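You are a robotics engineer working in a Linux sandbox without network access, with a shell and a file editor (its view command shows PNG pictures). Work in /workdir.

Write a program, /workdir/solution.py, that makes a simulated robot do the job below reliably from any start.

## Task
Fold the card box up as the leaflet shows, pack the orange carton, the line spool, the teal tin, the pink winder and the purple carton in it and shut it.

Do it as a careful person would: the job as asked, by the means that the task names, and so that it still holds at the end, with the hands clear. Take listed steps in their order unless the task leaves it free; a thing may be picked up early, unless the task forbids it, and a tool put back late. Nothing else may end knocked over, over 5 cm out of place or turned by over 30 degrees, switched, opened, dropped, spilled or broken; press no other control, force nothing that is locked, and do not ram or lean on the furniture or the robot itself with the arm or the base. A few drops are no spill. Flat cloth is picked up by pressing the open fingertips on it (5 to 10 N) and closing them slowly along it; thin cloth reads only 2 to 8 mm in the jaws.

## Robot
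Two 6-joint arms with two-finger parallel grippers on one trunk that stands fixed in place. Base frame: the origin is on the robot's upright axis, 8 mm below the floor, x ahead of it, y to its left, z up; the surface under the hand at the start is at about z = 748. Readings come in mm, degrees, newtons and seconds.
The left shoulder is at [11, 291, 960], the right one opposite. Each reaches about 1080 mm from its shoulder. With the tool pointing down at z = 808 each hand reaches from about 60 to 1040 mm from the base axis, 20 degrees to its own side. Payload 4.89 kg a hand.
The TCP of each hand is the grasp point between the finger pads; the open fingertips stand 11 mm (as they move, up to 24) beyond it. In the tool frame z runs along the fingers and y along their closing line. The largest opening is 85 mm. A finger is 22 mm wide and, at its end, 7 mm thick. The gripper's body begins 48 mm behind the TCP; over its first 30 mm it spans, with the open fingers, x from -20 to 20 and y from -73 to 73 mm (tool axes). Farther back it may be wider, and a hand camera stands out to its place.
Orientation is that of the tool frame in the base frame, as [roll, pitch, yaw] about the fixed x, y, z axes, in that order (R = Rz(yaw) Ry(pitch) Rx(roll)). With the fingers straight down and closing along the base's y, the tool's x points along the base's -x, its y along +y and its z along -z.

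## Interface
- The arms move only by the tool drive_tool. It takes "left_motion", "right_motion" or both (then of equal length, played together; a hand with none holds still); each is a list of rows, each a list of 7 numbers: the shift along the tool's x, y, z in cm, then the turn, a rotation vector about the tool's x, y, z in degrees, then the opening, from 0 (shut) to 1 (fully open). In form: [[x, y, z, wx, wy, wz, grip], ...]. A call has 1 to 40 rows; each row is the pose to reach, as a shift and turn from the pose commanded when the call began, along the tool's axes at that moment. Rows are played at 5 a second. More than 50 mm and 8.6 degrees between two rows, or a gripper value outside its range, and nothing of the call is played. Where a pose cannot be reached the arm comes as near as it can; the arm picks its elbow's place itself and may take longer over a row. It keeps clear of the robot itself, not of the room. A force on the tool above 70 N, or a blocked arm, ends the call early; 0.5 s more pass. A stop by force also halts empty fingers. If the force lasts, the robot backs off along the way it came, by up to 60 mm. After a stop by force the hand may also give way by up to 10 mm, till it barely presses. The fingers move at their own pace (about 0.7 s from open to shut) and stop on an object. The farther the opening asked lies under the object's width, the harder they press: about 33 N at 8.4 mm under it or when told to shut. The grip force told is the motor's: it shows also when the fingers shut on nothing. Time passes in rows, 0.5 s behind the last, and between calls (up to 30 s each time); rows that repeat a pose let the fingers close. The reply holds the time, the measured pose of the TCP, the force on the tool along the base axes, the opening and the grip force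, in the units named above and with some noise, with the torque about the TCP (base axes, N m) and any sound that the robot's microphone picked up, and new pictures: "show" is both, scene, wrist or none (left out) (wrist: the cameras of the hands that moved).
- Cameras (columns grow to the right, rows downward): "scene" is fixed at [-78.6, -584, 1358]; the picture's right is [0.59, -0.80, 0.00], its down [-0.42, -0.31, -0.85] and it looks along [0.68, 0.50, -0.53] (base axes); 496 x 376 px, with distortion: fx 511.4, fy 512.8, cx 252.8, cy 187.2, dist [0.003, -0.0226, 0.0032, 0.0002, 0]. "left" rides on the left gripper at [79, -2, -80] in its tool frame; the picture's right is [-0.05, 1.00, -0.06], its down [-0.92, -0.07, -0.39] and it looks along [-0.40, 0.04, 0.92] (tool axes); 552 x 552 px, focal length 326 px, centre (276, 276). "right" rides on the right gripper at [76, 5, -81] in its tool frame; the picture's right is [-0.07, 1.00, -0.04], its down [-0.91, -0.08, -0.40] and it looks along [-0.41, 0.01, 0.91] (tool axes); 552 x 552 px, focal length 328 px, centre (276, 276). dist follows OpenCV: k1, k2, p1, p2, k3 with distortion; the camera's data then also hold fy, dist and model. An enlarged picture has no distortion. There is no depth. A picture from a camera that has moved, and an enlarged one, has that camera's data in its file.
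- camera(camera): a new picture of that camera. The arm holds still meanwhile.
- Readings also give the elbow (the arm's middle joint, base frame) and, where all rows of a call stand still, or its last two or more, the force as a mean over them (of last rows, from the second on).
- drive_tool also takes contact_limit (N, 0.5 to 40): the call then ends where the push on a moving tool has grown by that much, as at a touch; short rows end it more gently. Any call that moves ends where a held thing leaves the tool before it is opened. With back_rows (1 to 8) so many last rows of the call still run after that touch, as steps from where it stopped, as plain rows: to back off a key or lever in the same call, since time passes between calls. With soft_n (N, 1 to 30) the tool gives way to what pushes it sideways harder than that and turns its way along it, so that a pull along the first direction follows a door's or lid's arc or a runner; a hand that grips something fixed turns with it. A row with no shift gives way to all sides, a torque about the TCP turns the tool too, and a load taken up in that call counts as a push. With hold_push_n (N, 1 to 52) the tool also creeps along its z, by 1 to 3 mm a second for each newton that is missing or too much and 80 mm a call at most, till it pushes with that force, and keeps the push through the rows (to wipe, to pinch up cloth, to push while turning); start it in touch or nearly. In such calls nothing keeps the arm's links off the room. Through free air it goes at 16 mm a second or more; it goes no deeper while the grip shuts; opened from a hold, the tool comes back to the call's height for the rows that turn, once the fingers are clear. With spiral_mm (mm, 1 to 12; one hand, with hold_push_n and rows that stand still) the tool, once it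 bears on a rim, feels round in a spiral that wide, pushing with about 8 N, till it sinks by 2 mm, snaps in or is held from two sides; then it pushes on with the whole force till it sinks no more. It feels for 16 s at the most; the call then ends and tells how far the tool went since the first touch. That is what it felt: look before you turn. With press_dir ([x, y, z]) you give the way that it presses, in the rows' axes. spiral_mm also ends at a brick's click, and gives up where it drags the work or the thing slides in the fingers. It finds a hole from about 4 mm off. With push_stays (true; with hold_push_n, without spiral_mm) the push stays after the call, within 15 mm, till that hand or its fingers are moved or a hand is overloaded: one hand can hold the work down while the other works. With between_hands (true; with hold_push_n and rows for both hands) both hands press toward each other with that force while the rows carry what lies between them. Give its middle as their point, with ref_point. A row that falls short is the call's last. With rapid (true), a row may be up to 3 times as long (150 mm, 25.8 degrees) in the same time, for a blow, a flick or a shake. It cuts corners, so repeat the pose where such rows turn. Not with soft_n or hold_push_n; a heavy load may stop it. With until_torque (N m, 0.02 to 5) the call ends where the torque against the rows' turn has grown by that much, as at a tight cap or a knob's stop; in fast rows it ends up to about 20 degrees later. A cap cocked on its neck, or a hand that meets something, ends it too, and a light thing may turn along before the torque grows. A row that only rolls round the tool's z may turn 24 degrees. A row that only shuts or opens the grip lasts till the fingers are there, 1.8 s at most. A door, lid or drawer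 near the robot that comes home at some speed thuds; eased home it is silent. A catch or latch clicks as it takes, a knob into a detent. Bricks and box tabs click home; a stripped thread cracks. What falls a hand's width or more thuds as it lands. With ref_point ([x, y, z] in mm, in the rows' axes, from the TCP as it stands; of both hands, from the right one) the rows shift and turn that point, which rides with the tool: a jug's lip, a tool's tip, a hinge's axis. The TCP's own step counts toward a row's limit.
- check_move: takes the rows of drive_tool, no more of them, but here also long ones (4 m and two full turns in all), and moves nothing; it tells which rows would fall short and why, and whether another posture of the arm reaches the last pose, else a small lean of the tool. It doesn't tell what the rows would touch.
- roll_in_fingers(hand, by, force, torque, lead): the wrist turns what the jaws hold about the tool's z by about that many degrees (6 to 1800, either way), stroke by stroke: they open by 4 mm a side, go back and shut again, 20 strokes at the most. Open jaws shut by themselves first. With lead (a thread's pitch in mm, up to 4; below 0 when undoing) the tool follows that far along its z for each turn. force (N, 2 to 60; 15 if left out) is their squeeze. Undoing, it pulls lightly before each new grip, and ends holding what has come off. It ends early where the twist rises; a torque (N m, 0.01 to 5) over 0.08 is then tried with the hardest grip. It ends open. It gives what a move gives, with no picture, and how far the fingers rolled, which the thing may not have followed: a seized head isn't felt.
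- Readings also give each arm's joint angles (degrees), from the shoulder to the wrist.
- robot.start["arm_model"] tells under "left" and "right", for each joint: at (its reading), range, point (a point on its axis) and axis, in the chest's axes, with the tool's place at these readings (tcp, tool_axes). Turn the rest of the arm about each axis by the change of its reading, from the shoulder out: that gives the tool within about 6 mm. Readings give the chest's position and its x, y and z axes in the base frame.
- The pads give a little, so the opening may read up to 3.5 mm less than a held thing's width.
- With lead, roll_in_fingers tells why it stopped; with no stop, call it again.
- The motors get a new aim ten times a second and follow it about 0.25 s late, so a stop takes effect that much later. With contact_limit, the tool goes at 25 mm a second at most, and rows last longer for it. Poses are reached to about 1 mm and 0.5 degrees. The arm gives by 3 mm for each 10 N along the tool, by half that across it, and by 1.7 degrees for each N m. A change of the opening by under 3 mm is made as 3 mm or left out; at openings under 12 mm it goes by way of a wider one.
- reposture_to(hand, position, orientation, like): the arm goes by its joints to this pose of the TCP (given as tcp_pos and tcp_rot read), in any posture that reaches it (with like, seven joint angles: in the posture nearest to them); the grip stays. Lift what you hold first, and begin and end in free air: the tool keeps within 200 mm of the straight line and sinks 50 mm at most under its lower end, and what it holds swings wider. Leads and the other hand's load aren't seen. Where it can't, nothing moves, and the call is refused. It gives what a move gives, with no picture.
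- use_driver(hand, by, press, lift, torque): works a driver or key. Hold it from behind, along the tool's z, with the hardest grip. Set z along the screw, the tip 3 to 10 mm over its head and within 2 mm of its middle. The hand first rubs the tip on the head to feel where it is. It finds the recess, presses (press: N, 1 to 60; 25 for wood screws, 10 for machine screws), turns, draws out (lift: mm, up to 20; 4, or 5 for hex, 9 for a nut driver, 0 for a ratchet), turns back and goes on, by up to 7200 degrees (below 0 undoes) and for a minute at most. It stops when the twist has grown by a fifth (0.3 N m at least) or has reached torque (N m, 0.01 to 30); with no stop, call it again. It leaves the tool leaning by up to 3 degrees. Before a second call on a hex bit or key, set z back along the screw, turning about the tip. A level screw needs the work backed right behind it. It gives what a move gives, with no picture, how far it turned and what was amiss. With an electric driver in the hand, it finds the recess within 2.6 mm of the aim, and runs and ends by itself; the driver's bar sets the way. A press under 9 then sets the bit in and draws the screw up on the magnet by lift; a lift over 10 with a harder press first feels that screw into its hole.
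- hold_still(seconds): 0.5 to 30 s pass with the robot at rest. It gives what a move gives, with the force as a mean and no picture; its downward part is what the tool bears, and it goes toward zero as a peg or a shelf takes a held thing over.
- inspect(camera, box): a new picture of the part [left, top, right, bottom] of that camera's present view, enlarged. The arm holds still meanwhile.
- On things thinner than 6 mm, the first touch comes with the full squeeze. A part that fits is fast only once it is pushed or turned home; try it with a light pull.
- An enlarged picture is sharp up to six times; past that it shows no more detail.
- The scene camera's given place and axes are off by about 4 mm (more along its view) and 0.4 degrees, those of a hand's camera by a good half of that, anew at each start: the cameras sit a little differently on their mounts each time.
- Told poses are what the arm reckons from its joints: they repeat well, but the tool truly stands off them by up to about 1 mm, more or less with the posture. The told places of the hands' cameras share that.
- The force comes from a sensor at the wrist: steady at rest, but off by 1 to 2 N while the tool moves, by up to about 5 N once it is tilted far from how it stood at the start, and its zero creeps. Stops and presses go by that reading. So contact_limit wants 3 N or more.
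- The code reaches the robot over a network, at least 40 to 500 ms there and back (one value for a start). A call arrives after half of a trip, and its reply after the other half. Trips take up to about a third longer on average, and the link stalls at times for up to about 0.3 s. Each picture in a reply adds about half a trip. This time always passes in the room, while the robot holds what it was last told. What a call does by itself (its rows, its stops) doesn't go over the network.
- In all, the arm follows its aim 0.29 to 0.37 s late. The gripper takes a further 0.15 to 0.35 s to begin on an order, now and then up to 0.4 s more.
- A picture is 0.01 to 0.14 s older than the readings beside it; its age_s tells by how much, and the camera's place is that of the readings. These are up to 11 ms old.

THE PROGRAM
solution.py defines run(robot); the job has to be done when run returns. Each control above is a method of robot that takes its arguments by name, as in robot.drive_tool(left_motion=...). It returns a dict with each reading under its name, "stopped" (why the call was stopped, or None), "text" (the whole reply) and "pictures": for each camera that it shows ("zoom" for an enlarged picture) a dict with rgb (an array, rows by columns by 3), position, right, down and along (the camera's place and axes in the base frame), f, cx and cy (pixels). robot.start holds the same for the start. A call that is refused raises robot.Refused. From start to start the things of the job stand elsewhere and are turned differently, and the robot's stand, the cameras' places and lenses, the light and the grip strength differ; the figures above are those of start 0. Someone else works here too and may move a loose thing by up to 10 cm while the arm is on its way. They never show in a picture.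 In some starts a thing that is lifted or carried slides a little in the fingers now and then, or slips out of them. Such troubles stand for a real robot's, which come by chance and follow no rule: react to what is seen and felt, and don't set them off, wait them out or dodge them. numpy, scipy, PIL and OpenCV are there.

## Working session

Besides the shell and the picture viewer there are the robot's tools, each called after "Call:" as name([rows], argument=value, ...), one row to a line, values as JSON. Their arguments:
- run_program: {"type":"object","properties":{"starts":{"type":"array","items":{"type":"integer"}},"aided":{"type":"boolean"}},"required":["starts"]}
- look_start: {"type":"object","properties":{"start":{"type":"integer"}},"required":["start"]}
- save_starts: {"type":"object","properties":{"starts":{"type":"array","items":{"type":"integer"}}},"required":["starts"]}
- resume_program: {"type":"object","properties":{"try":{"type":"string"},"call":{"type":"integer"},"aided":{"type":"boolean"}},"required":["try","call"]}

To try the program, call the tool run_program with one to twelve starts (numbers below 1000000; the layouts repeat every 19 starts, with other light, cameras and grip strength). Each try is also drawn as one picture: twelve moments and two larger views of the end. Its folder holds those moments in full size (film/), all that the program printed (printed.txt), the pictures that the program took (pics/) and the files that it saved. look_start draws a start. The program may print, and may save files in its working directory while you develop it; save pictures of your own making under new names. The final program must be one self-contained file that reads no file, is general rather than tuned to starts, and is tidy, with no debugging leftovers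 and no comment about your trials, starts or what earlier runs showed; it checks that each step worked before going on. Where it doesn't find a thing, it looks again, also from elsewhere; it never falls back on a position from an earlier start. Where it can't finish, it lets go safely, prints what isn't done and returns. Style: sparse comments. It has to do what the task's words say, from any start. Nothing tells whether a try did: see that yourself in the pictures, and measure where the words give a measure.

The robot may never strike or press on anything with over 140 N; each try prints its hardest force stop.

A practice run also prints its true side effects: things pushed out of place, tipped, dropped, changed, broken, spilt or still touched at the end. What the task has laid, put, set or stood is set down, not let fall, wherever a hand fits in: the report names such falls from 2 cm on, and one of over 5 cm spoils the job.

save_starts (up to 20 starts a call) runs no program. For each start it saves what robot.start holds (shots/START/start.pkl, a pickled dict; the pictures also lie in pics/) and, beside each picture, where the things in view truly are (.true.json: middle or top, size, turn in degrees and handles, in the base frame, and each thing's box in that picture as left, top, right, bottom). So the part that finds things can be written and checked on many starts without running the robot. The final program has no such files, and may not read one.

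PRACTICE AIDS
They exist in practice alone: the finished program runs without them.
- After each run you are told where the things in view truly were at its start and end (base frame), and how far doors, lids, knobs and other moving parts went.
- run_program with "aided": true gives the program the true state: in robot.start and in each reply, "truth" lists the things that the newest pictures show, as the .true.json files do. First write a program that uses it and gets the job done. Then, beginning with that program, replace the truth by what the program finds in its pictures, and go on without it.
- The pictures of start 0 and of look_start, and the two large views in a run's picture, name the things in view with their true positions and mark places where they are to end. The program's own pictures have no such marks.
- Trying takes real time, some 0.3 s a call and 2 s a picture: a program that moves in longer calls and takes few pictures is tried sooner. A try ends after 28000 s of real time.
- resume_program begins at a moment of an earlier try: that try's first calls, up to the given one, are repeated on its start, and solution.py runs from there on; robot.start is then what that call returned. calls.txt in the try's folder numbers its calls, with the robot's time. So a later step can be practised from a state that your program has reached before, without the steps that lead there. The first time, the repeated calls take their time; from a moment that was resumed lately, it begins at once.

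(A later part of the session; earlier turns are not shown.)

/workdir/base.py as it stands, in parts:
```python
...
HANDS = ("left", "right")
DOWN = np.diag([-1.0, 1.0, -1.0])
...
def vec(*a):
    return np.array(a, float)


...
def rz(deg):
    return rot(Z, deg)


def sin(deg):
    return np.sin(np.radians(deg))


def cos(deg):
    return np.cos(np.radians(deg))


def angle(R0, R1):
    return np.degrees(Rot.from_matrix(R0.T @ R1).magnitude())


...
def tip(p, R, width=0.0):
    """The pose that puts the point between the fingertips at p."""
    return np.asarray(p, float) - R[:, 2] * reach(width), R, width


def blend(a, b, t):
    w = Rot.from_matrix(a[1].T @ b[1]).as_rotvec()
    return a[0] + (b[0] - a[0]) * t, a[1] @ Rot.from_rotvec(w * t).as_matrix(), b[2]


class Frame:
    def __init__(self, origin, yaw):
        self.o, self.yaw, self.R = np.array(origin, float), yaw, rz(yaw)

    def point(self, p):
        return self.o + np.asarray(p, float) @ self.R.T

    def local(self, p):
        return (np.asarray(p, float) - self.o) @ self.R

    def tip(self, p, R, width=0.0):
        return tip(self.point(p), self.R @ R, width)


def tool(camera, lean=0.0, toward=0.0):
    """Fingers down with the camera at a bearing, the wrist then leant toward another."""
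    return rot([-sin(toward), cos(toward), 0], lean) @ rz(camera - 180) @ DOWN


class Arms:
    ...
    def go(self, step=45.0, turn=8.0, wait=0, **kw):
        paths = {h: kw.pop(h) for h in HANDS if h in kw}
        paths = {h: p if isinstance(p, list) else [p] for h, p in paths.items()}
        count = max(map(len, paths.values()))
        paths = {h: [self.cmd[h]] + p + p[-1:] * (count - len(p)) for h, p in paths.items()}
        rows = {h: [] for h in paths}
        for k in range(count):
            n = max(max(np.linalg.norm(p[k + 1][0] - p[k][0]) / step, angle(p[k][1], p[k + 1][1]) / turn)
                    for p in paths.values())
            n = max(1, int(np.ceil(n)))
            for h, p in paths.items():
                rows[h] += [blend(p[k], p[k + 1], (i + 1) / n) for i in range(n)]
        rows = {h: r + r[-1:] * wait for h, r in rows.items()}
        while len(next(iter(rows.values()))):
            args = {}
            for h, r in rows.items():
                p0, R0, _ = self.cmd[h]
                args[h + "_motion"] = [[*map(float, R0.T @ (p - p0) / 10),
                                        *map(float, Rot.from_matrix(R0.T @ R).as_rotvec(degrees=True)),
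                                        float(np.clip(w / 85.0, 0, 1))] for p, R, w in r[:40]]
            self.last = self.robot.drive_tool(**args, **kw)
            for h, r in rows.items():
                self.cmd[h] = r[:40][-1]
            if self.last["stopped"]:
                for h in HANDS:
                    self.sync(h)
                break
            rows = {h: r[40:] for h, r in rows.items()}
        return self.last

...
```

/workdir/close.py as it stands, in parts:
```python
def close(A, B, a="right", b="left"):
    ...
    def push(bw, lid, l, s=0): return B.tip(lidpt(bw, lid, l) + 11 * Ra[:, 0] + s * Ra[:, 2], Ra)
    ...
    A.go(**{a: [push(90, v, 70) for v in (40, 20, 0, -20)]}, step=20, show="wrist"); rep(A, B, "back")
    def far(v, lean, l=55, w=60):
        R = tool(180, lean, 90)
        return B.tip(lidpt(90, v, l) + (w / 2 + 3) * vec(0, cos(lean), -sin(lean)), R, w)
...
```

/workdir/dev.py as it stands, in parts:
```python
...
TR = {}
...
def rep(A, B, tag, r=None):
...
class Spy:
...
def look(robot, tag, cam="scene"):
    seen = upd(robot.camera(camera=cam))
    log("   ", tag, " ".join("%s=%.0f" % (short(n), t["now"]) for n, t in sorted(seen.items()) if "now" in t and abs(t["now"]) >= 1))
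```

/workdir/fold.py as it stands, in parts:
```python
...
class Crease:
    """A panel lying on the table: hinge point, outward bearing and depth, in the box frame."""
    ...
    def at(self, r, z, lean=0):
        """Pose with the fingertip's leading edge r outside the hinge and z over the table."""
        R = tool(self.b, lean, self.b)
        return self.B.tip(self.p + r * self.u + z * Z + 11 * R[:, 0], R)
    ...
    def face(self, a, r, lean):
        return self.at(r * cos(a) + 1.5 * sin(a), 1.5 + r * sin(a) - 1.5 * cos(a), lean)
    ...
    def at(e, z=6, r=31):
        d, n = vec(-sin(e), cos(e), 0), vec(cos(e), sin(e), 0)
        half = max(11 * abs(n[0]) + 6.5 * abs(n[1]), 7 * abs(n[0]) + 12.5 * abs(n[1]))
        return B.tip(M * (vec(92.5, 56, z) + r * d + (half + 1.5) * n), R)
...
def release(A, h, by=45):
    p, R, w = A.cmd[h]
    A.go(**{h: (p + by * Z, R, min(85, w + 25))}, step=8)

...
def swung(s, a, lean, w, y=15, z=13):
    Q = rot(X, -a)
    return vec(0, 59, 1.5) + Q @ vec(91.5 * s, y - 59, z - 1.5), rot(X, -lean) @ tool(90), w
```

```bash
cd /workdir && ./lg | sed -E 's/ ([LR](FE|BE|S)|FW|IW|WT)=[0-9]*//g'; ./zm "[lr][ei]" 20 5 0.55
```

```text
/workdir/runs/027_start5
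2 pinch L tip[90.1,29.0,35.2] F[-2.7,-0.4,0.7] w3 R tip[-36.6,155.1,5.6] F[-2.5,5.9,44.3] w34
5 flat L tip[91.9,14.4,12.2] F[1.7,2.8,1.7] w3 R tip[-261.5,161.6,170.4] F[-0.8,0.4,0.0] w0 box[1,-1,2] 91 tilt0 BW=33 RLW=94
9 turned L tip[91.8,14.3,83.2] F[1.1,-0.4,0.1] w30 R tip[39.7,319.4,170.0] F[0.1,0.7,0.1] w0 box[0,-1,2] 180 tilt0 BW=33 LF=43 RLW=94
   !10 left hand out of reach, approached as far as the arm can: row 10 (row 10: joint 6 at its end (1 is at the shoulder); short by 2.0 mm and 4.0 degrees)
11 held L tip[53.3,-13.5,71.7] F[1.7,-0.7,1.1] w0 R tip[22.1,280.6,152.4] F[-0.2,1.0,0.0] w0
12 up L tip[53.4,-13.5,71.7] F[1.4,-0.5,0.9] w0 R tip[22.7,109.4,181.5] F[0.2,1.1,0.1] w0 box[0,-1,2] 180 tilt0 BW=33 LF=43 RLW=94
13 lid30 L tip[53.4,-13.6,71.7] F[1.6,-0.6,1.3] w0 R tip[22.2,78.8,146.1] F[-0.4,1.4,0.7] w0 box[0,-1,2] 180 tilt0 BW=33 LLW=94 LF=43 RLW=94
14 lid55 L tip[53.4,-13.5,71.7] F[1.7,-0.5,1.0] w0 R tip[22.4,72.3,113.0] F[-0.7,0.7,0.4] w0 box[0,-1,2] 180 tilt0 BW=33 LLW=94 LF=43 RLW=94
15 back L tip[53.4,-13.6,71.7] F[1.7,-0.7,1.0] w0 R tip[22.7,140.6,160.7] F[-0.0,0.4,0.3] w0 box[0,-1,2] 180 tilt0 BW=33 LF=43 RLW=94
17 again L tip[53.4,-13.6,71.7] F[1.7,-0.4,0.8] w0 R tip[22.4,105.9,105.9] F[0.3,2.0,0.9] w60 box[0,-1,2] 180 tilt0 BW=33 LLW=94 LF=43 RLW=94
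   !18 left hand out of reach, approached as far as the arm can: row 3 (row 3: joint 6 at its end (1 is at the shoulder); short by 3.0 mm and 4.0 degrees)
18 rail L tip[49.7,-20.7,90.2] F[1.4,-0.3,-0.4] w0 R tip[22.5,106.1,105.9] F[0.1,2.0,0.7] w60 box[0,-1,2] 180 tilt0 BW=33 LLW=94 LF=43 RLW=94
19 ajar L tip[49.8,-20.8,90.1] F[1.6,-0.1,-0.2] w0 R tip[22.3,102.0,86.0] F[0.1,0.7,0.4] w60 box[0,-1,2] 180 tilt0 BW=33 LLW=94 LF=43 RLW=94
20 flap-70 L tip[64.4,-26.2,89.3] F[0.7,-0.2,0.5] w0 R tip[22.4,101.9,86.1] F[0.1,1.2,0.2] w60 box[0,-1,2] 180 tilt0 BW=33 LLW=94 LF=43 RLW=94
21 flap-62 L tip[71.8,-28.2,88.3] F[0.8,-0.4,-0.1] w0 R tip[22.3,101.9,86.1] F[-0.0,1.0,0.1] w60 box[0,-1,2] 180 tilt0 BW=33 LLW=94 LF=43 RLW=94
22 flap-54 L tip[79.3,-30.2,88.2] F[1.1,0.0,0.7] w0 R tip[22.3,101.9,86.1] F[0.3,0.9,0.1] w60 box[0,-1,2] 180 tilt0 BW=33 LLW=94 LF=43 RLW=94
23 flap-46 L tip[86.9,-32.4,86.7] F[0.6,-0.4,0.1] w0 R tip[22.4,101.9,86.1] F[0.1,0.8,0.0] w60 box[0,-1,2] 180 tilt0 BW=33 LLW=94 LF=43 RLW=94
24 down80 L tip[86.8,-32.4,86.6] F[0.8,-0.4,0.4] w0 R tip[22.1,101.7,84.1] F[-0.0,1.7,-0.4] w60 box[0,-1,2] 180 tilt0 BW=33 LLW=94 LF=43 RLW=94
26 down86 L tip[84.4,-31.1,86.5] F[0.9,-0.3,0.4] w0 R tip[22.1,101.5,80.4] F[-0.2,1.2,-0.8] w60 box[0,-1,2] 180 tilt0 BW=33 LLW=94 LF=43 RLW=94
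28 down92 L tip[74.0,-28.8,88.1] F[1.5,-0.3,0.1] w0 R tip[22.5,101.0,77.4] F[0.2,1.1,-0.3] w60 box[0,-1,2] 180 tilt0 BW=33 LLW=94 LF=43 RLW=94
29 down96 L tip[74.0,-28.8,88.1] F[1.3,-0.4,0.1] w0 R tip[22.3,101.5,75.6] F[0.6,0.8,-0.3] w60 box[0,-1,2] 180 tilt0 BW=33 LLW=94 LF=43 RLW=94
31 pressed L tip[107.2,-35.4,79.3] F[1.5,-0.9,0.0] w0 R tip[22.4,101.3,75.8] F[0.9,0.6,0.0] w60 box[0,-1,2] 180 tilt0 BW=33 LLW=94 LF=43 RLW=94
    end BW=33 LLW=95 LF=43 RLW=94
    end BW=33 LLW=95 LF=43 RLW=94
168 456.1 s camera
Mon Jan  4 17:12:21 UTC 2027
```

View /workdir/v/a.png

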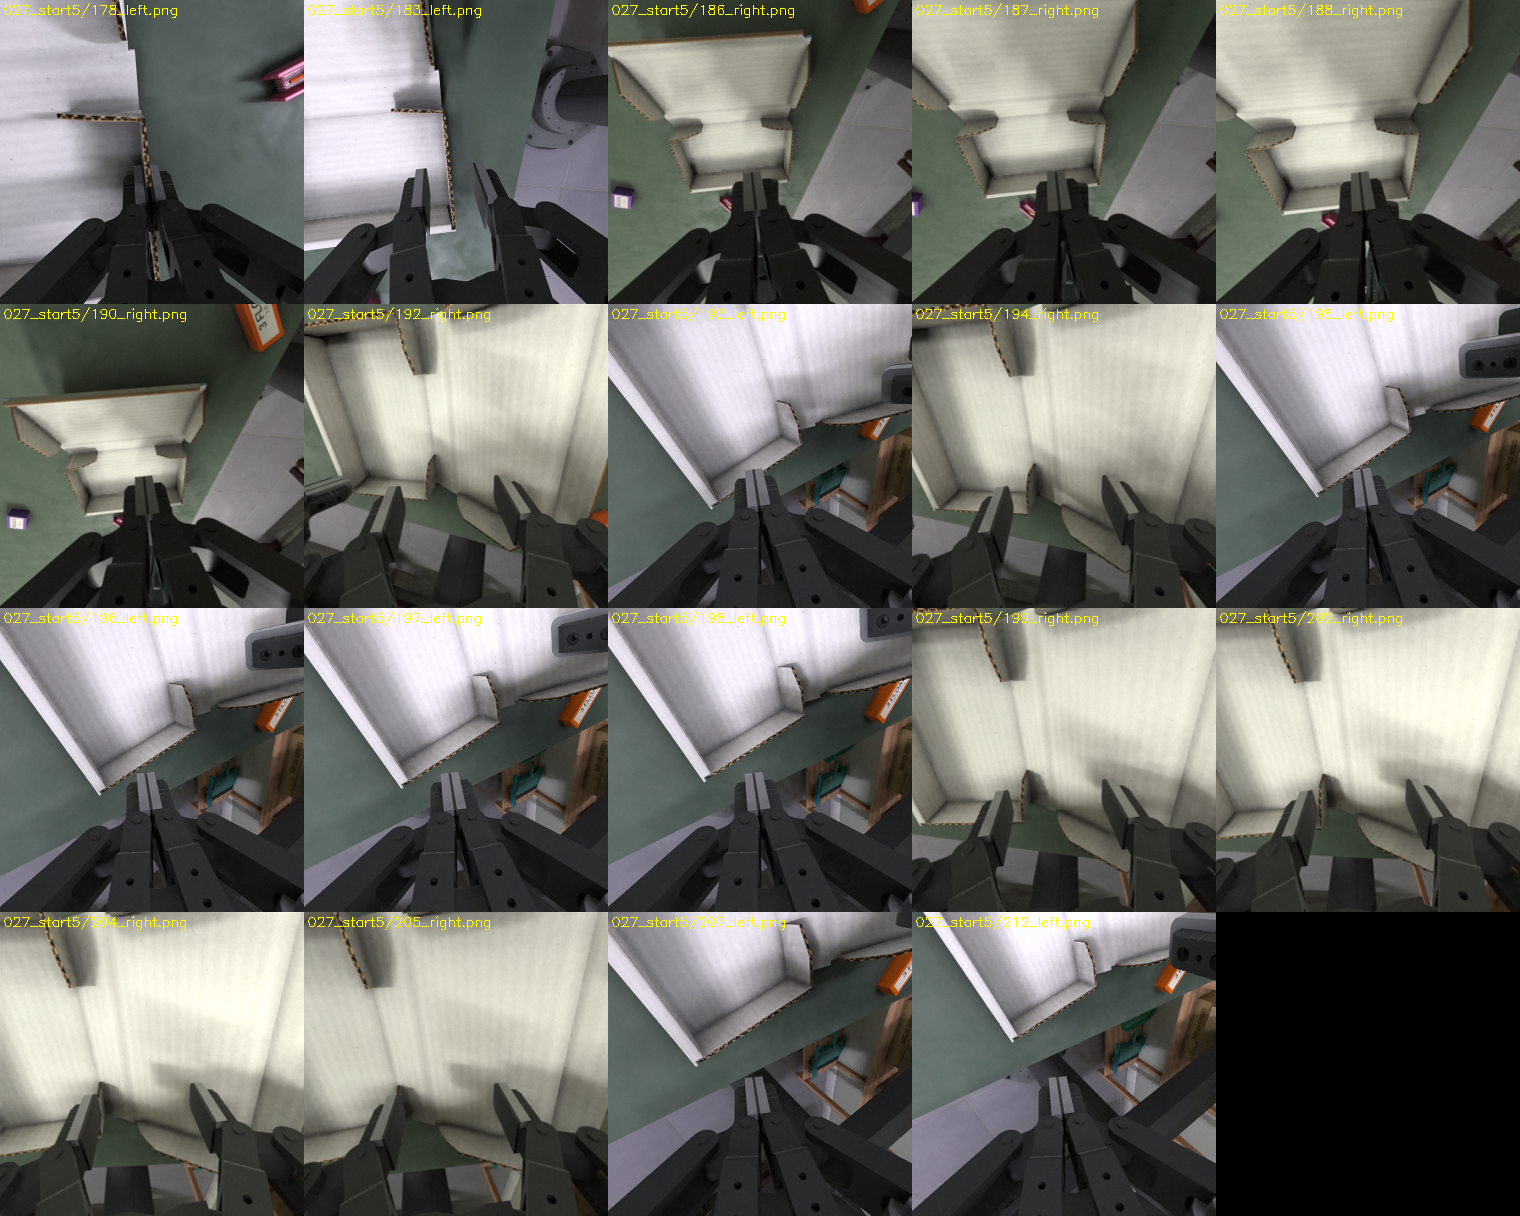

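```bash
cd /workdir && python3 - <<'E'
s=open('base.py').read()
a=s.index("def blend"); b=s.index("class Frame")
s=s[:a]+'''def split(R, hand):
    """A tool's lean, as a rotation vector, and its camera's bearing within the wrist's range."""
    axis = np.cross(-Z, R[:, 2])
    lean = axis / max(np.linalg.norm(axis), 1e-9) * np.degrees(np.arctan2(np.linalg.norm(axis), -R[2, 2]))
    x = Rot.from_rotvec(-lean, degrees=True).apply(R[:, 0])
    seam = -30 if hand == "left" else 30
    return vec(*lean[:2], (np.degrees(np.arctan2(x[1], x[0])) - seam) % 360 + seam)


def blend(a, b, t, hand):
    u, v, bearing = split(a[1], hand) * (1 - t) + split(b[1], hand) * t
    R = Rot.from_rotvec([u, v, 0], degrees=True).as_matrix() @ rz(bearing - 180) @ DOWN
    return a[0] + (b[0] - a[0]) * t, R, b[2]


'''+s[b:]
s=s.replace('''angle(p[k][1], p[k + 1][1]) / turn)
                    for p in paths.values())''','''np.linalg.norm(split(p[k][1], h) - split(p[k + 1][1], h)) / turn)
                    for h, p in paths.items())''').replace("(i + 1) / n) for","(i + 1) / n, h) for")
s=s.replace('''            if self.last["stopped"]:
                for h in HANDS:''','''            if "out of reach" in self.last["text"]:
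                raise RuntimeError("reach")
            if self.last["stopped"]:
                for h in HANDS:''')
open('base.py','w').write(s)
E
cat > main.py <<'E'
def run(robot):
    robot=Spy(robot)
    A = Arms(robot)
    B=Frame([660,21,730.3],180)
    close(A,B)
E
./mk fold.py close.py main.py
```

```text
(no output)
```

Call:
resume_program(try="027_start5", call=141, aided=true)

```text
start 5: the program ran to its end; ended at 462 s after 27 calls; force stops 0; side effects: set box flap is still touched; picture: runs/028_start5/film.png
truly, at the start (base frame, mm): card box middle [687.0, -49.0, 732.0], turned -75.0 degrees; orange carton middle [507.0, -216.0, 741.0], turned -52.0 degrees; card box inside top [689.0, -49.0, 733.0], turned -75.0 degrees; line spool middle [610.0, -377.0, 740.0], turned 57.0 degrees; teal tin middle [593.0, -284.0, 740.0], turned 132.0 degrees; pink winder middle [693.0, 177.0, 739.0], turned -156.0 degrees; purple carton middle [900.0, 110.0, 740.0], turned -117.0 degrees; card box left front ear middle [582.0, 37.0, 732.0], turned to 0.0 degrees (shut 90.0, open 0.0); card box left side middle [658.0, 58.0, 732.0], turned to 0.0 degrees (shut 90.0, open 0.0); card box left back ear middle [733.0, 78.0, 732.0], turned to 0.0 degrees (shut 90.0, open 0.0); card box wall top middle [590.0, -75.0, 732.0], turned to -0.0 degrees (shut 90.0, open 0.0); card box front wall middle [612.0, -70.0, 732.0], turned to -0.0 degrees (shut 90.0, open 0.0); card box inner wall middle [569.0, -81.0, 732.0], turned to 0.0 degrees (shut 90.0, open 0.0); card box right front ear middle [640.0, -176.0, 732.0], turned to 0.0 degrees (shut 90.0, open 0.0); card box back wall middle [763.0, -28.0, 732.0], turned to -0.0 degrees (shut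 90.0, open 0.0); card box left lid wing middle [809.0, 89.0, 732.0], turned to 0.0 degrees (shut 90.0, open 0.0)
truly, at the end (base frame, mm): card box middle [662.0, 51.0, 732.0], turned -180.0 degrees; orange carton middle [507.0, -216.0, 741.0], turned -52.0 degrees; card box inside top [662.0, 49.0, 733.0], turned -180.0 degrees; pink winder middle [693.0, 177.0, 739.0], turned -156.0 degrees; purple carton middle [900.0, 110.0, 740.0], turned -117.0 degrees; card box lid flap middle [662.0, 87.0, 823.0], turned to 69.2 degrees (shut 90.0, open 0.0); card box lid middle [662.0, 31.0, 800.0], turned to 63.2 degrees (shut 90.0, open 0.0); card box wall top middle [662.0, 107.0, 770.0], turned to 86.8 degrees (shut 90.0, open 0.0); card box inner wall middle [662.0, 103.0, 751.0], turned to 92.1 degrees (shut 90.0, open 0.0); card box front wall middle [662.0, 110.0, 751.0], turned to 89.2 degrees (shut 90.0, open 0.0); card box back wall middle [662.0, -11.0, 751.0], turned to 81.9 degrees (shut 90.0, open 0.0); card box right lid wing middle [576.0, 40.0, 790.0], turned to 93.9 degrees (shut 90.0, open 0.0); card box left lid wing middle [748.0, 41.0, 790.0], turned to 94.4 degrees (shut 90.0, open 0.0); card box left back ear middle [732.0, -5.0, 750.0], turned to 88.9 degrees (shut 90.0, open 0.0); card box right side middle [570.0, 51.0, 751.0], turned to 89.7 degrees (shut 90.0, open 0.0); card box left side middle [754.0, 51.0, 751.0], turned to 90.1 degrees (shut 90.0, open 0.0)
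truly, parts that move: card box left front ear turns from 90 (shut) to 0 (open) degrees: 0 at the start, 0 to 0 on the way, 0 at the end; card box left side turns from 90 (shut) to 0 (open) degrees: 0 at the start, 0 to 90.1 on the way, 90.1 at the end; card box left back ear turns from 90 (shut) to 0 (open) degrees: 0 at the start, 0 to 90.1 on the way, 88.9 at the end; card box wall top turns from 90 (shut) to 0 (open) degrees: -0 at the start, -0 to 86.8 on the way, 86.8 at the end; card box front wall turns from 90 (shut) to 0 (open) degrees: -0 at the start, -0 to 89.5 on the way, 89.2 at the end; card box inner wall turns from 90 (shut) to 0 (open) degrees: 0 at the start, 0 to 92.1 on the way, 92.1 at the end; card box right front ear turns from 90 (shut) to 0 (open) degrees: 0 at the start, 0 to 89.5 on the way, 89.5 at the end; card box back wall turns from 90 (shut) to 0 (open) degrees: -0 at the start, -0 to 90.7 on the way, 81.9 at the end
```

```bash
cd /workdir && ./lg | sed -E 's/ ([LR](FE|BE|S)|FW|IW|WT)=[0-9]*//g'
```

```text
/workdir/runs/028_start5
2 held L tip[-0.6,-59.4,38.4] F[6.2,-3.1,17.4] w0 R tip[1.3,225.3,50.0] F[-0.7,1.2,1.1] w0
3 up L tip[-0.7,-59.5,38.4] F[2.9,-2.8,17.7] w0 R tip[0.3,70.8,128.0] F[-0.1,2.7,0.2] w0 box[0,0,2] 180 tilt0 BW=84 LLW=94 LID=7 LF=43 RLW=94
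4 lid30 L tip[-0.8,-59.4,38.4] F[3.0,-2.7,17.6] w0 R tip[0.3,31.2,103.5] F[-1.4,2.7,1.7] w0 box[0,0,2] 180 tilt0 BW=90 LLW=94 LID=28 LF=43 RLW=94
5 lid55 L tip[-0.8,-59.4,38.4] F[2.9,-2.6,17.4] w0 R tip[0.8,14.8,73.7] F[-0.7,1.3,2.5] w0 box[0,0,2] 180 tilt0 BW=90 LLW=94 LID=53 LF=43 RLW=94
6 back L tip[-0.8,-59.4,38.4] F[2.9,-3.3,17.6] w0 R tip[0.3,93.8,99.1] F[-0.1,1.2,0.3] w0 box[0,0,2] 180 tilt0 BW=58 LLW=94 LID=28 LF=43 RLW=94
8 again L tip[-0.8,-59.4,38.3] F[3.0,-2.8,17.4] w0 R tip[0.1,45.9,57.4] F[0.1,2.6,2.8] w60 box[0,0,2] 180 tilt0 BW=90 LLW=94 LID=48 LF=43 RLW=94
9 rail L tip[0.4,-95.8,42.7] F[1.1,-0.4,0.3] w0 R tip[-0.2,45.9,57.1] F[-0.5,1.6,2.5] w60 box[-1,0,2] 180 tilt0 BW=90 LLW=94 LID=48 LF=43 RLW=94
10 ajar L tip[0.6,-96.8,42.7] F[0.8,-0.5,0.2] w0 R tip[-0.1,35.8,40.2] F[-0.6,2.0,3.1] w60 box[-1,-6,2] -180 tilt0 BW=90 LLW=94 LID=70 LF=43 RLW=94
11 flap-70 L tip[0.4,-82.1,42.5] F[-0.2,-4.7,0.3] w0 R tip[-0.1,36.8,40.8] F[0.6,3.8,5.1] w61 box[-1,-6,2] -180 tilt0 BW=89 LLW=94 LID=70 LF=51 RLW=94
12 flap-62 L tip[0.6,-75.5,42.0] F[0.4,-6.1,-0.3] w0 R tip[-0.3,37.1,42.4] F[0.5,3.5,7.3] w62 box[-1,-4,2] -180 tilt0 BW=83 LLW=94 LID=74 LF=56 RLW=94
13 flap-54 L tip[0.0,-67.1,42.2] F[1.3,-6.7,0.1] w0 R tip[-1.0,38.0,43.5] F[-1.0,6.4,7.8] w64 box[-1,0,3] -180 tilt1 BW=83 LLW=94 LID=74 LF=63 RLW=94
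14 flap-46 L tip[0.0,-59.5,41.9] F[1.0,-7.8,-0.2] w0 R tip[-0.8,38.3,44.9] F[-0.3,6.3,10.5] w66 box[-1,1,2] -180 tilt1 BW=82 LLW=94 LID=72 LF=79 RLW=94
15 down80 L tip[-0.0,-58.5,43.0] F[1.7,-5.7,-0.1] w0 R tip[-1.2,37.8,41.9] F[-0.6,8.4,8.0] w66 box[-1,0,2] -180 tilt0 BW=82 LLW=94 LID=70 LF=82 RLW=94
17 down86 L tip[-0.3,-61.7,43.0] F[1.3,-5.1,-0.3] w0 R tip[-0.7,35.9,38.3] F[-1.2,6.9,5.6] w66 box[-1,-1,2] -180 tilt0 BW=82 LLW=94 LID=71 LF=79 RLW=94
19 down92 L tip[0.8,-71.6,43.0] F[1.1,-3.2,0.4] w0 R tip[-0.1,34.5,34.1] F[0.2,6.0,6.3] w66 box[-1,-2,2] -180 tilt0 BW=83 LLW=94 LID=74 LF=58 RLW=94
20 down96 L tip[0.6,-72.4,42.0] F[-0.2,-6.0,0.5] w0 R tip[-0.5,33.8,32.8] F[1.8,7.2,6.4] w67 box[-1,-2,2] -180 tilt0 BW=84 LLW=94 LID=74 LF=57 RLW=94
   !21 stopped in row 3 (right hand): the held thing left the tool; the commanded pose is now the measured one
22 pressed L tip[-0.6,-35.8,38.1] F[0.5,-7.3,2.4] w0 R tip[-1.9,38.1,37.5] F[0.4,7.3,1.5] w66 box[-2,2,2] 180 tilt0 BW=83 LLW=94 LID=74 LF=126 RLW=93
    end BW=82 LLW=94 LID=63 LF=69 RLW=94
    end BW=82 LLW=94 LID=63 LF=69 RLW=94
168 461.4 s camera
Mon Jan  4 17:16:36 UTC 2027
```

```bash
cd /workdir && python3 - <<'E'
s=open('close.py').read()
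a=s.index("    def far(")
s=s[:a]+'''    A.go(**{a: [push(50, 20, 12) ]}, step=20)
    A.go(**{a: [push(w, 25, 12) for w in range(55, 91, 7)] + [push(90, 42, 11), push(90, 58, 11)]}, step=6)
    A.go(**{a: B.tip([0, 60.5 - 3.2, 40.5 - 10], Ra)}, step=3, show="wrist"); rep(A, B, "corner")
    Rv = tool(-90, 10, -90)
    def rail(y, z): return B.tip(vec(0, y, z) + 11 * Rv[:, 0], Rv)
    def arc(e, r=121): return rail(59 - r * cos(e), 39.5 + r * sin(e))
    A.go(**{b: [B.tip([0, -66, 50], Rb), rail(-80, 70), rail(-65, 125), arc(45)]}, step=20, show="wrist"); rep(A, B, "above")
    A.go(**{b: [arc(e) for e in (40, 35, 30, 25, 20, 15)]}, step=8, show="wrist"); rep(A, B, "arc")
    A.go(**{b: rail(-46, 66)}, step=3, show="wrist"); rep(A, B, "bent")
    A.go(**{b: rail(-45, 54)}, step=3, show="wrist"); rep(A, B, "enter")
    A.go(**{b: rail(-46, 37)}, step=3, show="wrist"); rep(A, B, "in")
    A.go(**{a: [B.tip([0, 60, 52], Ra), B.tip([0, 30, 70], Ra), B.tip([0, 0, 68], Ra)]}, step=15)
    A.go(**{a: B.tip([0, 0, 54], Ra)}, step=3, show="wrist"); rep(A, B, "pin")
    A.go(**{b: [rail(-50, 45), rail(-60, 46), rail(-80, 60)]}, step=4, show="wrist"); rep(A, B, "off")
    A.go(**{a: B.tip([0, -2, 42], Ra)}, step=2, show="wrist"); rep(A, B, "shut")
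    A.go(**{a: [B.tip([0, -2, 70], Ra)]}, step=15, show="wrist"); rep(A, B, "free")
    A.go(**{a: [B.tip([0, -48, 70], Ra)], b: rail(-130, 70)}, step=25)
    A.go(**{a: B.tip([0, -50, 42], Ra)}, step=3, show="wrist"); rep(A, B, "home")
    A.go(**{a: [B.tip([0, -48, 70], Ra), B.tip([0, 100, 110], Ra)]}, step=25, show="wrist"); rep(A, B, "free")
    A.robot.hold_still(seconds=20); look(A.robot, "end", b); look(A.robot, "end")
'''
open('close.py','w').write(s)
E
./mk fold.py close.py main.py
```

```text
(no output)
```

Call:
resume_program(try="027_start5", call=141, aided=true)

```text
start 5: the program ran to its end; ended at 473 s after 25 calls; force stops 0; side effects: none; picture: runs/029_start5/film.png
truly, at the start (base frame, mm): card box middle [687.0, -49.0, 732.0], turned -75.0 degrees; orange carton middle [507.0, -216.0, 741.0], turned -52.0 degrees; card box inside top [689.0, -49.0, 733.0], turned -75.0 degrees; line spool middle [610.0, -377.0, 740.0], turned 57.0 degrees; teal tin middle [593.0, -284.0, 740.0], turned 132.0 degrees; pink winder middle [693.0, 177.0, 739.0], turned -156.0 degrees; purple carton middle [900.0, 110.0, 740.0], turned -117.0 degrees; card box left front ear middle [582.0, 37.0, 732.0], turned to 0.0 degrees (shut 90.0, open 0.0); card box left side middle [658.0, 58.0, 732.0], turned to 0.0 degrees (shut 90.0, open 0.0); card box left back ear middle [733.0, 78.0, 732.0], turned to 0.0 degrees (shut 90.0, open 0.0); card box wall top middle [590.0, -75.0, 732.0], turned to -0.0 degrees (shut 90.0, open 0.0); card box front wall middle [612.0, -70.0, 732.0], turned to -0.0 degrees (shut 90.0, open 0.0); card box inner wall middle [569.0, -81.0, 732.0], turned to 0.0 degrees (shut 90.0, open 0.0); card box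 right front ear middle [640.0, -176.0, 732.0], turned to 0.0 degrees (shut 90.0, open 0.0); card box back wall middle [763.0, -28.0, 732.0], turned to -0.0 degrees (shut 90.0, open 0.0); card box left lid wing middle [809.0, 89.0, 732.0], turned to 0.0 degrees (shut 90.0, open 0.0)
truly, at the end (base frame, mm): card box middle [662.0, 82.0, 732.0], turned 180.0 degrees; pink winder middle [693.0, 177.0, 739.0], turned -156.0 degrees; purple carton middle [900.0, 110.0, 740.0], turned -117.0 degrees; card box wall top middle [662.0, 139.0, 770.0], turned to 86.8 degrees (shut 90.0, open 0.0); card box front wall middle [662.0, 142.0, 751.0], turned to 89.2 degrees (shut 90.0, open 0.0); card box inner wall middle [662.0, 135.0, 751.0], turned to 92.1 degrees (shut 90.0, open 0.0); card box lid middle [662.0, 15.0, 814.0], turned to 53.3 degrees (shut 90.0, open 0.0); card box lid flap middle [662.0, 39.0, 877.0], turned to 25.8 degrees (shut 90.0, open 0.0); card box right side middle [570.0, 83.0, 751.0], turned to 89.7 degrees (shut 90.0, open 0.0); card box left side middle [753.0, 82.0, 751.0], turned to 90.1 degrees (shut 90.0, open 0.0); card box back wall middle [662.0, 12.0, 747.0], turned to 52.2 degrees (shut 90.0, open 0.0); card box right lid wing middle [576.0, 29.0, 813.0], turned to 93.5 degrees (shut 90.0, open 0.0); card box left lid wing middle [748.0, 28.0, 813.0], turned to 94.0 degrees (shut 90.0, open 0.0); card box right back ear middle [592.0, 26.0, 751.0], turned to 86.3 degrees (shut 90.0, open 0.0); card box left back ear middle [732.0, 25.0, 750.0], turned to 86.6 degrees (shut 90.0, open 0.0); card box leaflet middle [1063.0, -155.0, 863.0], turned -114.0 degrees
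truly, parts that move: card box left front ear turns from 90 (shut) to 0 (open) degrees: 0 at the start, 0 to 0 on the way, 0 at the end; card box left side turns from 90 (shut) to 0 (open) degrees: 0 at the start, 0 to 90.1 on the way, 90.1 at the end; card box left back ear turns from 90 (shut) to 0 (open) degrees: 0 at the start, 0 to 92 on the way, 86.6 at the end; card box wall top turns from 90 (shut) to 0 (open) degrees: -0 at the start, -0 to 86.8 on the way, 86.8 at the end; card box front wall turns from 90 (shut) to 0 (open) degrees: -0 at the start, -0 to 90.6 on the way, 89.2 at the end; card box inner wall turns from 90 (shut) to 0 (open) degrees: 0 at the start, 0 to 92.1 on the way, 92.1 at the end; card box right front ear turns from 90 (shut) to 0 (open) degrees: 0 at the start, 0 to 89.5 on the way, 89.5 at the end; card box back wall turns from 90 (shut) to 0 (open) degrees: -0 at the start, -0 to 90.8 on the way, 52.2 at the end
```

```bash
cd /workdir && ./lg | sed -E 's/ ([LR](FE|BE|S)|FW|IW|WT)=[0-9]*//g' | tail -n +6;  ./zm "[lrs][eic]" 4 4 0.7
```

```text
6 back L tip[-0.8,-59.5,38.3] F[3.3,-3.1,17.6] w0 R tip[0.5,94.4,99.3] F[-0.8,0.8,0.0] w0 box[0,0,2] 180 tilt0 BW=58 LLW=94 LID=28 LF=43 RLW=94
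9 corner L tip[-0.8,-59.5,38.3] F[1.0,-2.5,16.2] w0 R tip[0.1,58.8,40.6] F[5.2,5.8,23.3] w0 box[-1,0,2] 180 tilt0 BW=90 LID=58 LF=43 RLW=94
10 above L tip[0.2,-37.8,122.7] F[1.0,-1.0,0.1] w0 R tip[-0.3,58.5,40.6] F[5.1,4.8,21.8] w0 box[-1,0,2] -180 tilt0 BW=90 LLW=94 LID=59 LF=43 RLW=94
11 arc L tip[0.8,-69.2,69.2] F[0.4,-0.4,1.0] w0 R tip[-1.0,57.8,40.6] F[3.2,3.2,20.9] w0 box[-1,0,2] -180 tilt0 BW=90 LLW=94 LID=68 LF=44 RLW=94
12 bent L tip[0.8,-56.8,64.3] F[0.5,-1.0,1.2] w0 R tip[-1.2,57.9,40.3] F[2.4,3.3,20.2] w0 box[-2,0,2] -180 tilt0 BW=90 LLW=94 LID=75 LF=44 RLW=94
13 enter L tip[0.6,-57.6,52.5] F[0.4,-5.7,2.2] w0 R tip[-1.2,58.7,39.9] F[2.1,5.7,20.5] w0 box[-2,0,2] -180 tilt0 BW=89 LLW=94 LID=82 LF=43 RLW=94
14 in L tip[0.5,-57.6,43.1] F[5.2,-5.2,18.6] w0 R tip[-1.1,59.6,39.8] F[0.8,7.3,19.4] w0 box[-2,0,2] -180 tilt0 BW=88 LLW=94 LID=89 LF=13 RLW=94
16 pin L tip[0.4,-56.9,43.1] F[5.6,-3.1,19.0] w0 R tip[0.5,0.3,53.8] F[-0.6,1.1,0.3] w0 box[-2,0,2] -180 tilt0 BW=87 LLW=94 LID=90 LF=13 RLW=94
17 off L tip[-0.0,-90.8,57.6] F[1.1,-0.4,0.0] w0 R tip[0.1,0.4,53.9] F[-0.6,1.6,2.0] w0 box[-2,0,2] -180 tilt0 BW=85 LLW=94 LID=85 LF=30 RLW=94
18 shut L tip[0.2,-90.6,57.6] F[1.1,-0.6,0.0] w0 R tip[0.1,-1.1,47.7] F[2.8,3.0,15.0] w0 box[-2,0,2] -180 tilt0 BW=87 LLW=94 LID=89 LF=11 RLW=94
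19 free L tip[-0.1,-90.7,57.3] F[1.1,-0.7,-0.1] w0 R tip[0.1,-1.7,69.7] F[-0.1,1.5,0.5] w0 box[-2,-10,2] 180 tilt0 BW=82 LLW=94 LID=70 LF=25 RLW=94
21 home L tip[0.8,-140.9,67.1] F[1.1,0.2,0.0] w0 R tip[-0.1,-49.5,48.0] F[2.6,1.9,14.4] w0 box[-2,-56,2] 180 tilt0 BW=87 LLW=94 LID=90 LF=13 RLW=93
22 free L tip[0.5,-140.9,66.8] F[1.0,0.0,0.2] w0 R tip[-0.4,100.5,109.8] F[0.3,1.1,-0.2] w0 box[-2,-61,2] 180 tilt0 BW=52 LLW=94 LID=53 LF=25 RLW=93
    end BW=52 LLW=94 LID=53 LF=26 RLW=94
    end BW=52 LLW=94 LID=53 LF=26 RLW=94
166 472.9 s camera
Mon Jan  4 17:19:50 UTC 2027
```

View /workdir/v/a.png

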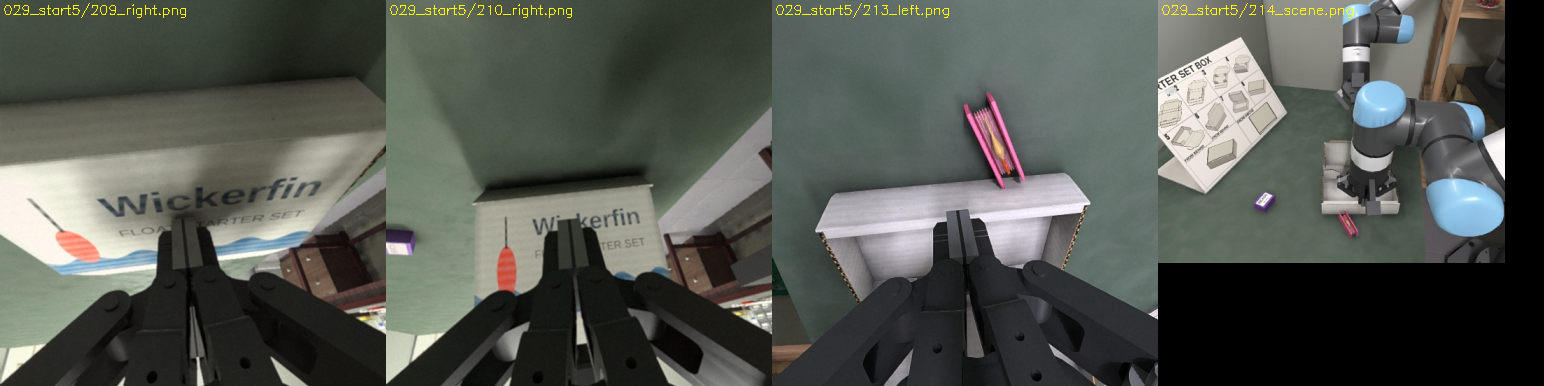

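```bash
cd /workdir && cat > main.py <<'E'
def run(robot):
    robot=Spy(robot)
    A = Arms(robot)
    B0=Frame([770,-40,730.3],90)
    B = Frame([775,-34,730.3],91.4)
    W=Frame([0,0,730.3],0)
    A.cmd["right"]=B0.tip([-35,152,3+11*sin(20)-.48*42],tool(180,20,180),30)
    C=Crease(B,(40,205.3),90,28.7)
    A.go(left=[C.at(40,70,15),C.face(25,22,15)])
    A.go(left=[C.face(a,22,15) for a in range(30,131,10)],step=6,wait=3,show="wrist"); rep(A,B,"flap")
    A.go(left=[C.face(a,22,15) for a in range(120,40,-20)]+[C.at(30,70,15)],step=15,show="wrist"); rep(A,B,"flap")
    p,R,w=swung(1,34,20,30)
    A.go(left=[B.tip([130,130,100],tool(60),30),B.tip(p+50*vec(0,sin(34),cos(34)),R,w),B.tip(p,R,w)],step=20)
    A.go(left=B.tip(p,R,0),wait=4)
    release(A,"right",70)
    A.go(right=W.tip([620,-300,170],tool(-90),0))
    A.go(left=[B.tip(*swung(1,a,a-14,0)) for a in np.linspace(34,0,6)])
    g=swung(1,0,-14,0)
    B2=Frame([660,20,730.3],180)
    A.go(left=[Frame(B.o+(B2.o-B.o)*t+35*Z,B.yaw+(B2.yaw-B.yaw)*t).tip(*g) for t in np.linspace(0,1,13)],step=20)
    B=B2
    A.go(left=B.tip(*g),step=8)
    A.go(left=B.tip(g[0],g[1],30),wait=3)
    A.go(left=B.tip(g[0]+70*Z,g[1],30))
    close(A,Frame([660,21,730.3],180))
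E
./mk fold.py close.py main.py
```

```text
(no output)
```

Call:
resume_program(try="026_start5", call=132, aided=true)

```text
start 5: the program ran to its end; ended at 484 s after 37 calls; force stops 0; side effects: none; picture: runs/030_start5/film.png
truly, at the start (base frame, mm): card box middle [687.0, -49.0, 732.0], turned -75.0 degrees; orange carton middle [507.0, -216.0, 741.0], turned -52.0 degrees; card box inside top [689.0, -49.0, 733.0], turned -75.0 degrees; line spool middle [610.0, -377.0, 740.0], turned 57.0 degrees; teal tin middle [593.0, -284.0, 740.0], turned 132.0 degrees; pink winder middle [693.0, 177.0, 739.0], turned -156.0 degrees; purple carton middle [900.0, 110.0, 740.0], turned -117.0 degrees; card box left front ear middle [582.0, 37.0, 732.0], turned to 0.0 degrees (shut 90.0, open 0.0); card box left side middle [658.0, 58.0, 732.0], turned to 0.0 degrees (shut 90.0, open 0.0); card box left back ear middle [733.0, 78.0, 732.0], turned to 0.0 degrees (shut 90.0, open 0.0); card box wall top middle [590.0, -75.0, 732.0], turned to -0.0 degrees (shut 90.0, open 0.0); card box front wall middle [612.0, -70.0, 732.0], turned to -0.0 degrees (shut 90.0, open 0.0); card box inner wall middle [569.0, -81.0, 732.0], turned to 0.0 degrees (shut 90.0, open 0.0); card box right front ear middle [640.0, -176.0, 732.0], turned to 0.0 degrees (shut 90.0, open 0.0); card box back wall middle [763.0, -28.0, 732.0], turned to -0.0 degrees (shut 90.0, open 0.0); card box left lid wing middle [809.0, 89.0, 732.0], turned to 0.0 degrees (shut 90.0, open 0.0)
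truly, at the end (base frame, mm): card box middle [663.0, 101.0, 732.0], turned 180.0 degrees; pink winder middle [692.0, 195.0, 739.0], turned -153.0 degrees; purple carton middle [900.0, 110.0, 740.0], turned -117.0 degrees; card box wall top middle [663.0, 157.0, 770.0], turned to 86.9 degrees (shut 90.0, open 0.0); card box front wall middle [663.0, 161.0, 751.0], turned to 89.2 degrees (shut 90.0, open 0.0); card box inner wall middle [663.0, 153.0, 751.0], turned to 92.0 degrees (shut 90.0, open 0.0); card box lid middle [663.0, 30.0, 815.0], turned to 49.2 degrees (shut 90.0, open 0.0); card box right side middle [571.0, 102.0, 751.0], turned to 90.0 degrees (shut 90.0, open 0.0); card box lid flap middle [663.0, 42.0, 882.0], turned to -7.2 degrees (shut 90.0, open 0.0); card box left side middle [754.0, 101.0, 751.0], turned to 90.3 degrees (shut 90.0, open 0.0); card box right lid wing middle [576.0, 44.0, 814.0], turned to 91.2 degrees (shut 90.0, open 0.0); card box left lid wing middle [749.0, 43.0, 814.0], turned to 91.2 degrees (shut 90.0, open 0.0); card box back wall middle [663.0, 30.0, 747.0], turned to 52.4 degrees (shut 90.0, open 0.0); card box right back ear middle [593.0, 44.0, 750.0], turned to 86.5 degrees (shut 90.0, open 0.0); card box left back ear middle [732.0, 44.0, 750.0], turned to 86.7 degrees (shut 90.0, open 0.0); card box leaflet middle [1063.0, -155.0, 863.0], turned -114.0 degrees
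truly, parts that move: card box left front ear turns from 90 (shut) to 0 (open) degrees: 0 at the start, 0 to 0 on the way, 0 at the end; card box left side turns from 90 (shut) to 0 (open) degrees: 0 at the start, 0 to 90.3 on the way, 90.3 at the end; card box left back ear turns from 90 (shut) to 0 (open) degrees: 0 at the start, 0 to 110.6 on the way, 86.7 at the end; card box wall top turns from 90 (shut) to 0 (open) degrees: -0 at the start, -0 to 86.9 on the way, 86.9 at the end; card box front wall turns from 90 (shut) to 0 (open) degrees: -0 at the start, -0 to 90.8 on the way, 89.2 at the end; card box inner wall turns from 90 (shut) to 0 (open) degrees: 0 at the start, 0 to 92.1 on the way, 92 at the end; card box right front ear turns from 90 (shut) to 0 (open) degrees: 0 at the start, 0 to 0 on the way, 0 at the end; card box back wall turns from 90 (shut) to 0 (open) degrees: -0 at the start, -0 to 91.7 on the way, 52.4 at the end
```

```bash
cd /workdir && ./lg | sed -E 's/ ([LR](FE|BE|S|LW)|FW|IW|WT)=[0-9]*//g';  ./zm "[lrs][eic]" 4 4 0.7
```

```text
/workdir/runs/030_start5
2 flap L tip[40.8,204.2,17.3] F[1.9,5.1,2.0] w0 R tip[-36.6,155.1,5.6] F[-2.3,5.4,43.7] w34 box[-1,9,35] 92 tilt34 BW=34 LF=124
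3 flap L tip[41.0,246.6,66.8] F[0.7,0.4,-0.5] w0 R tip[-36.6,155.1,5.7] F[-2.3,5.3,43.5] w34 box[-1,9,35] 92 tilt34 BW=34 LF=66
14 held L tip[-0.0,-59.5,38.7] F[5.7,-2.5,17.5] w0 R tip[0.1,224.3,50.7] F[-0.1,1.3,1.0] w0
15 up L tip[-0.3,-59.6,38.6] F[4.5,-2.0,17.1] w0 R tip[0.2,69.6,128.4] F[-0.0,2.7,0.5] w0 box[-1,0,2] -180 tilt0 BW=84 LID=7 LF=65
16 lid30 L tip[-0.5,-59.6,38.6] F[2.3,-2.1,17.0] w0 R tip[0.1,30.3,103.8] F[-0.1,2.8,2.0] w0 box[-1,0,2] -180 tilt0 BW=90 LID=28 LF=65
17 lid55 L tip[-0.5,-59.5,38.5] F[2.6,-2.3,17.3] w0 R tip[0.5,14.9,74.9] F[-0.9,1.7,2.9] w0 box[-2,0,2] -180 tilt0 BW=90 LID=52 LF=65
18 back L tip[-0.6,-59.6,38.5] F[2.4,-2.9,17.4] w0 R tip[0.2,93.1,99.9] F[-0.4,1.6,-0.2] w0 box[-2,0,2] -180 tilt0 BW=59 LID=27 LF=65
21 corner L tip[-0.6,-59.7,38.4] F[0.9,-2.2,16.2] w0 R tip[-0.2,57.9,41.0] F[5.4,6.1,20.6] w0 box[-2,0,2] -180 tilt0 BW=90 LID=58 LF=65
22 above L tip[0.8,-37.9,123.3] F[1.2,-1.0,0.2] w0 R tip[-0.7,57.5,40.9] F[5.7,6.0,21.2] w0 box[-2,0,2] -180 tilt0 BW=90 LID=58 LF=65
23 arc L tip[0.9,-69.2,70.2] F[0.9,-0.1,1.3] w0 R tip[-0.8,57.1,41.0] F[4.2,4.7,21.2] w0 box[-2,-1,2] -180 tilt0 BW=90 LID=62 LF=68
24 bent L tip[0.7,-57.4,64.7] F[2.4,-3.4,1.4] w0 R tip[-1.0,57.0,40.9] F[3.1,4.3,20.5] w0 box[-3,-1,2] -180 tilt0 BW=90 LID=60 LF=98
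25 enter L tip[0.7,-56.4,52.5] F[0.0,-3.2,1.3] w0 R tip[-1.2,56.9,40.8] F[2.9,3.3,20.6] w0 box[-3,-1,2] -180 tilt0 BW=90 LID=66 LF=105
26 in L tip[0.8,-57.5,40.3] F[5.1,-2.1,10.4] w0 R tip[-1.4,56.8,40.7] F[1.3,2.4,19.6] w0 box[-3,-1,2] -180 tilt0 BW=90 LID=72 LF=105
28 pin L tip[-1.3,-65.8,40.2] F[0.4,-27.7,9.0] w0 R tip[-2.4,9.5,73.3] F[7.8,32.9,38.8] w0 box[-6,-10,2] -179 tilt0 BW=91 LID=48 LF=73
29 off L tip[0.5,-91.0,58.0] F[0.9,-1.2,-0.1] w0 R tip[-0.8,-0.0,55.9] F[-0.9,2.9,3.6] w0 box[-4,-11,2] -179 tilt0 BW=90 LID=75 LF=-12
30 shut L tip[0.6,-91.3,57.5] F[1.0,-3.3,0.0] w0 R tip[-0.6,-2.1,45.9] F[1.6,4.8,9.0] w0 box[-4,-11,2] -179 tilt0 BW=90 LID=89 LF=-47
31 free L tip[0.3,-90.9,57.9] F[1.0,-0.8,0.0] w0 R tip[0.6,-2.0,70.7] F[-0.2,1.9,0.3] w0 box[-3,-25,2] -179 tilt0 BW=78 LID=67 LF=-7
33 home L tip[0.2,-141.8,67.8] F[0.8,-2.8,0.0] w0 R tip[-0.6,-51.5,49.1] F[0.3,0.6,12.9] w0 box[-3,-71,2] -180 tilt0 BW=86 LID=88 LF=-54
34 free L tip[0.1,-140.9,68.5] F[0.9,-0.5,0.3] w0 R tip[-0.3,100.2,110.2] F[-0.1,0.9,0.2] w0 box[-3,-80,2] 180 tilt0 BW=52 LID=49 LF=-7
    end BW=52 LID=49 LF=-7
    end BW=52 LID=49 LF=-7
169 483.4 s camera
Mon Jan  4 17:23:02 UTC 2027
```

```bash
cd /workdir && cat > main.py <<'E'
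def run(robot):
    robot=Spy(robot)
    A = Arms(robot)
    B=Frame([660,21,730.3],180); a="right"; b="left"
    Ra = tool(90, 30, 90)
    A.cmd[a]=B.tip([0, 60.5 - 3.2, 40.5 - 10], Ra)
    Rv = tool(-90, 10, -90)
    def rail(y, z): return B.tip(vec(0, y-1, z) + 11 * Rv[:, 0], Rv)
    def flap(lid, f, r=16):
        t = 90 + lid + f
        return rail(59 - 108.3 * sin(lid) + r * cos(t) + 1.5 * sin(t), 39.5 + 108.3 * cos(lid) + r * sin(t) - 1.5 * cos(t))
    A.go(**{b: [flap(52, 30), flap(56, 45), flap(59, 65)]}, step=8, show="wrist"); rep(A, B, "arc")
    A.go(**{b: [flap(62, 85), flap(66, 103)]}, step=3, show="wrist"); rep(A, B, "bent")
    A.go(**{b: flap(75, 108)}, step=3, show="wrist"); rep(A, B, "enter")
    A.go(**{b: rail(-46, 36)}, step=3, show="wrist"); rep(A, B, "in")
    if TR["card box lid"]["now"]<76: return
    A.go(**{a: [B.tip([0, 60, 52], Ra), B.tip([0, 30, 70], Ra), B.tip([0, 0, 68], Ra)]}, step=15)
    A.go(**{a: B.tip([0, 0, 54], Ra)}, step=3, show="wrist"); rep(A, B, "pin")
    A.go(**{b: [rail(-50, 45), rail(-60, 46), rail(-80, 60)]}, step=4, show="wrist"); rep(A, B, "off")
    A.go(**{a: B.tip([0, -2, 42], Ra)}, step=2, show="wrist"); rep(A, B, "shut")
    A.go(**{a: [B.tip([0, -2, 70], Ra)]}, step=15, show="wrist"); rep(A, B, "free")
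    if TR["card box lid"]["now"]<80: return
    A.go(**{a: [B.tip([0, -48, 70], Ra)], b: rail(-130, 70)}, step=25)
    A.go(**{a: B.tip([0, -50, 42], Ra)}, step=3, show="wrist"); rep(A, B, "home")
    A.go(**{a: [B.tip([0, -48, 70], Ra), B.tip([0, 100, 110], Ra)]}, step=25, show="wrist"); rep(A, B, "free")
    A.robot.hold_still(seconds=20); look(A.robot, "end", b); look(A.robot, "end")
E
./mk fold.py close.py main.py
```

```text
(no output)
```

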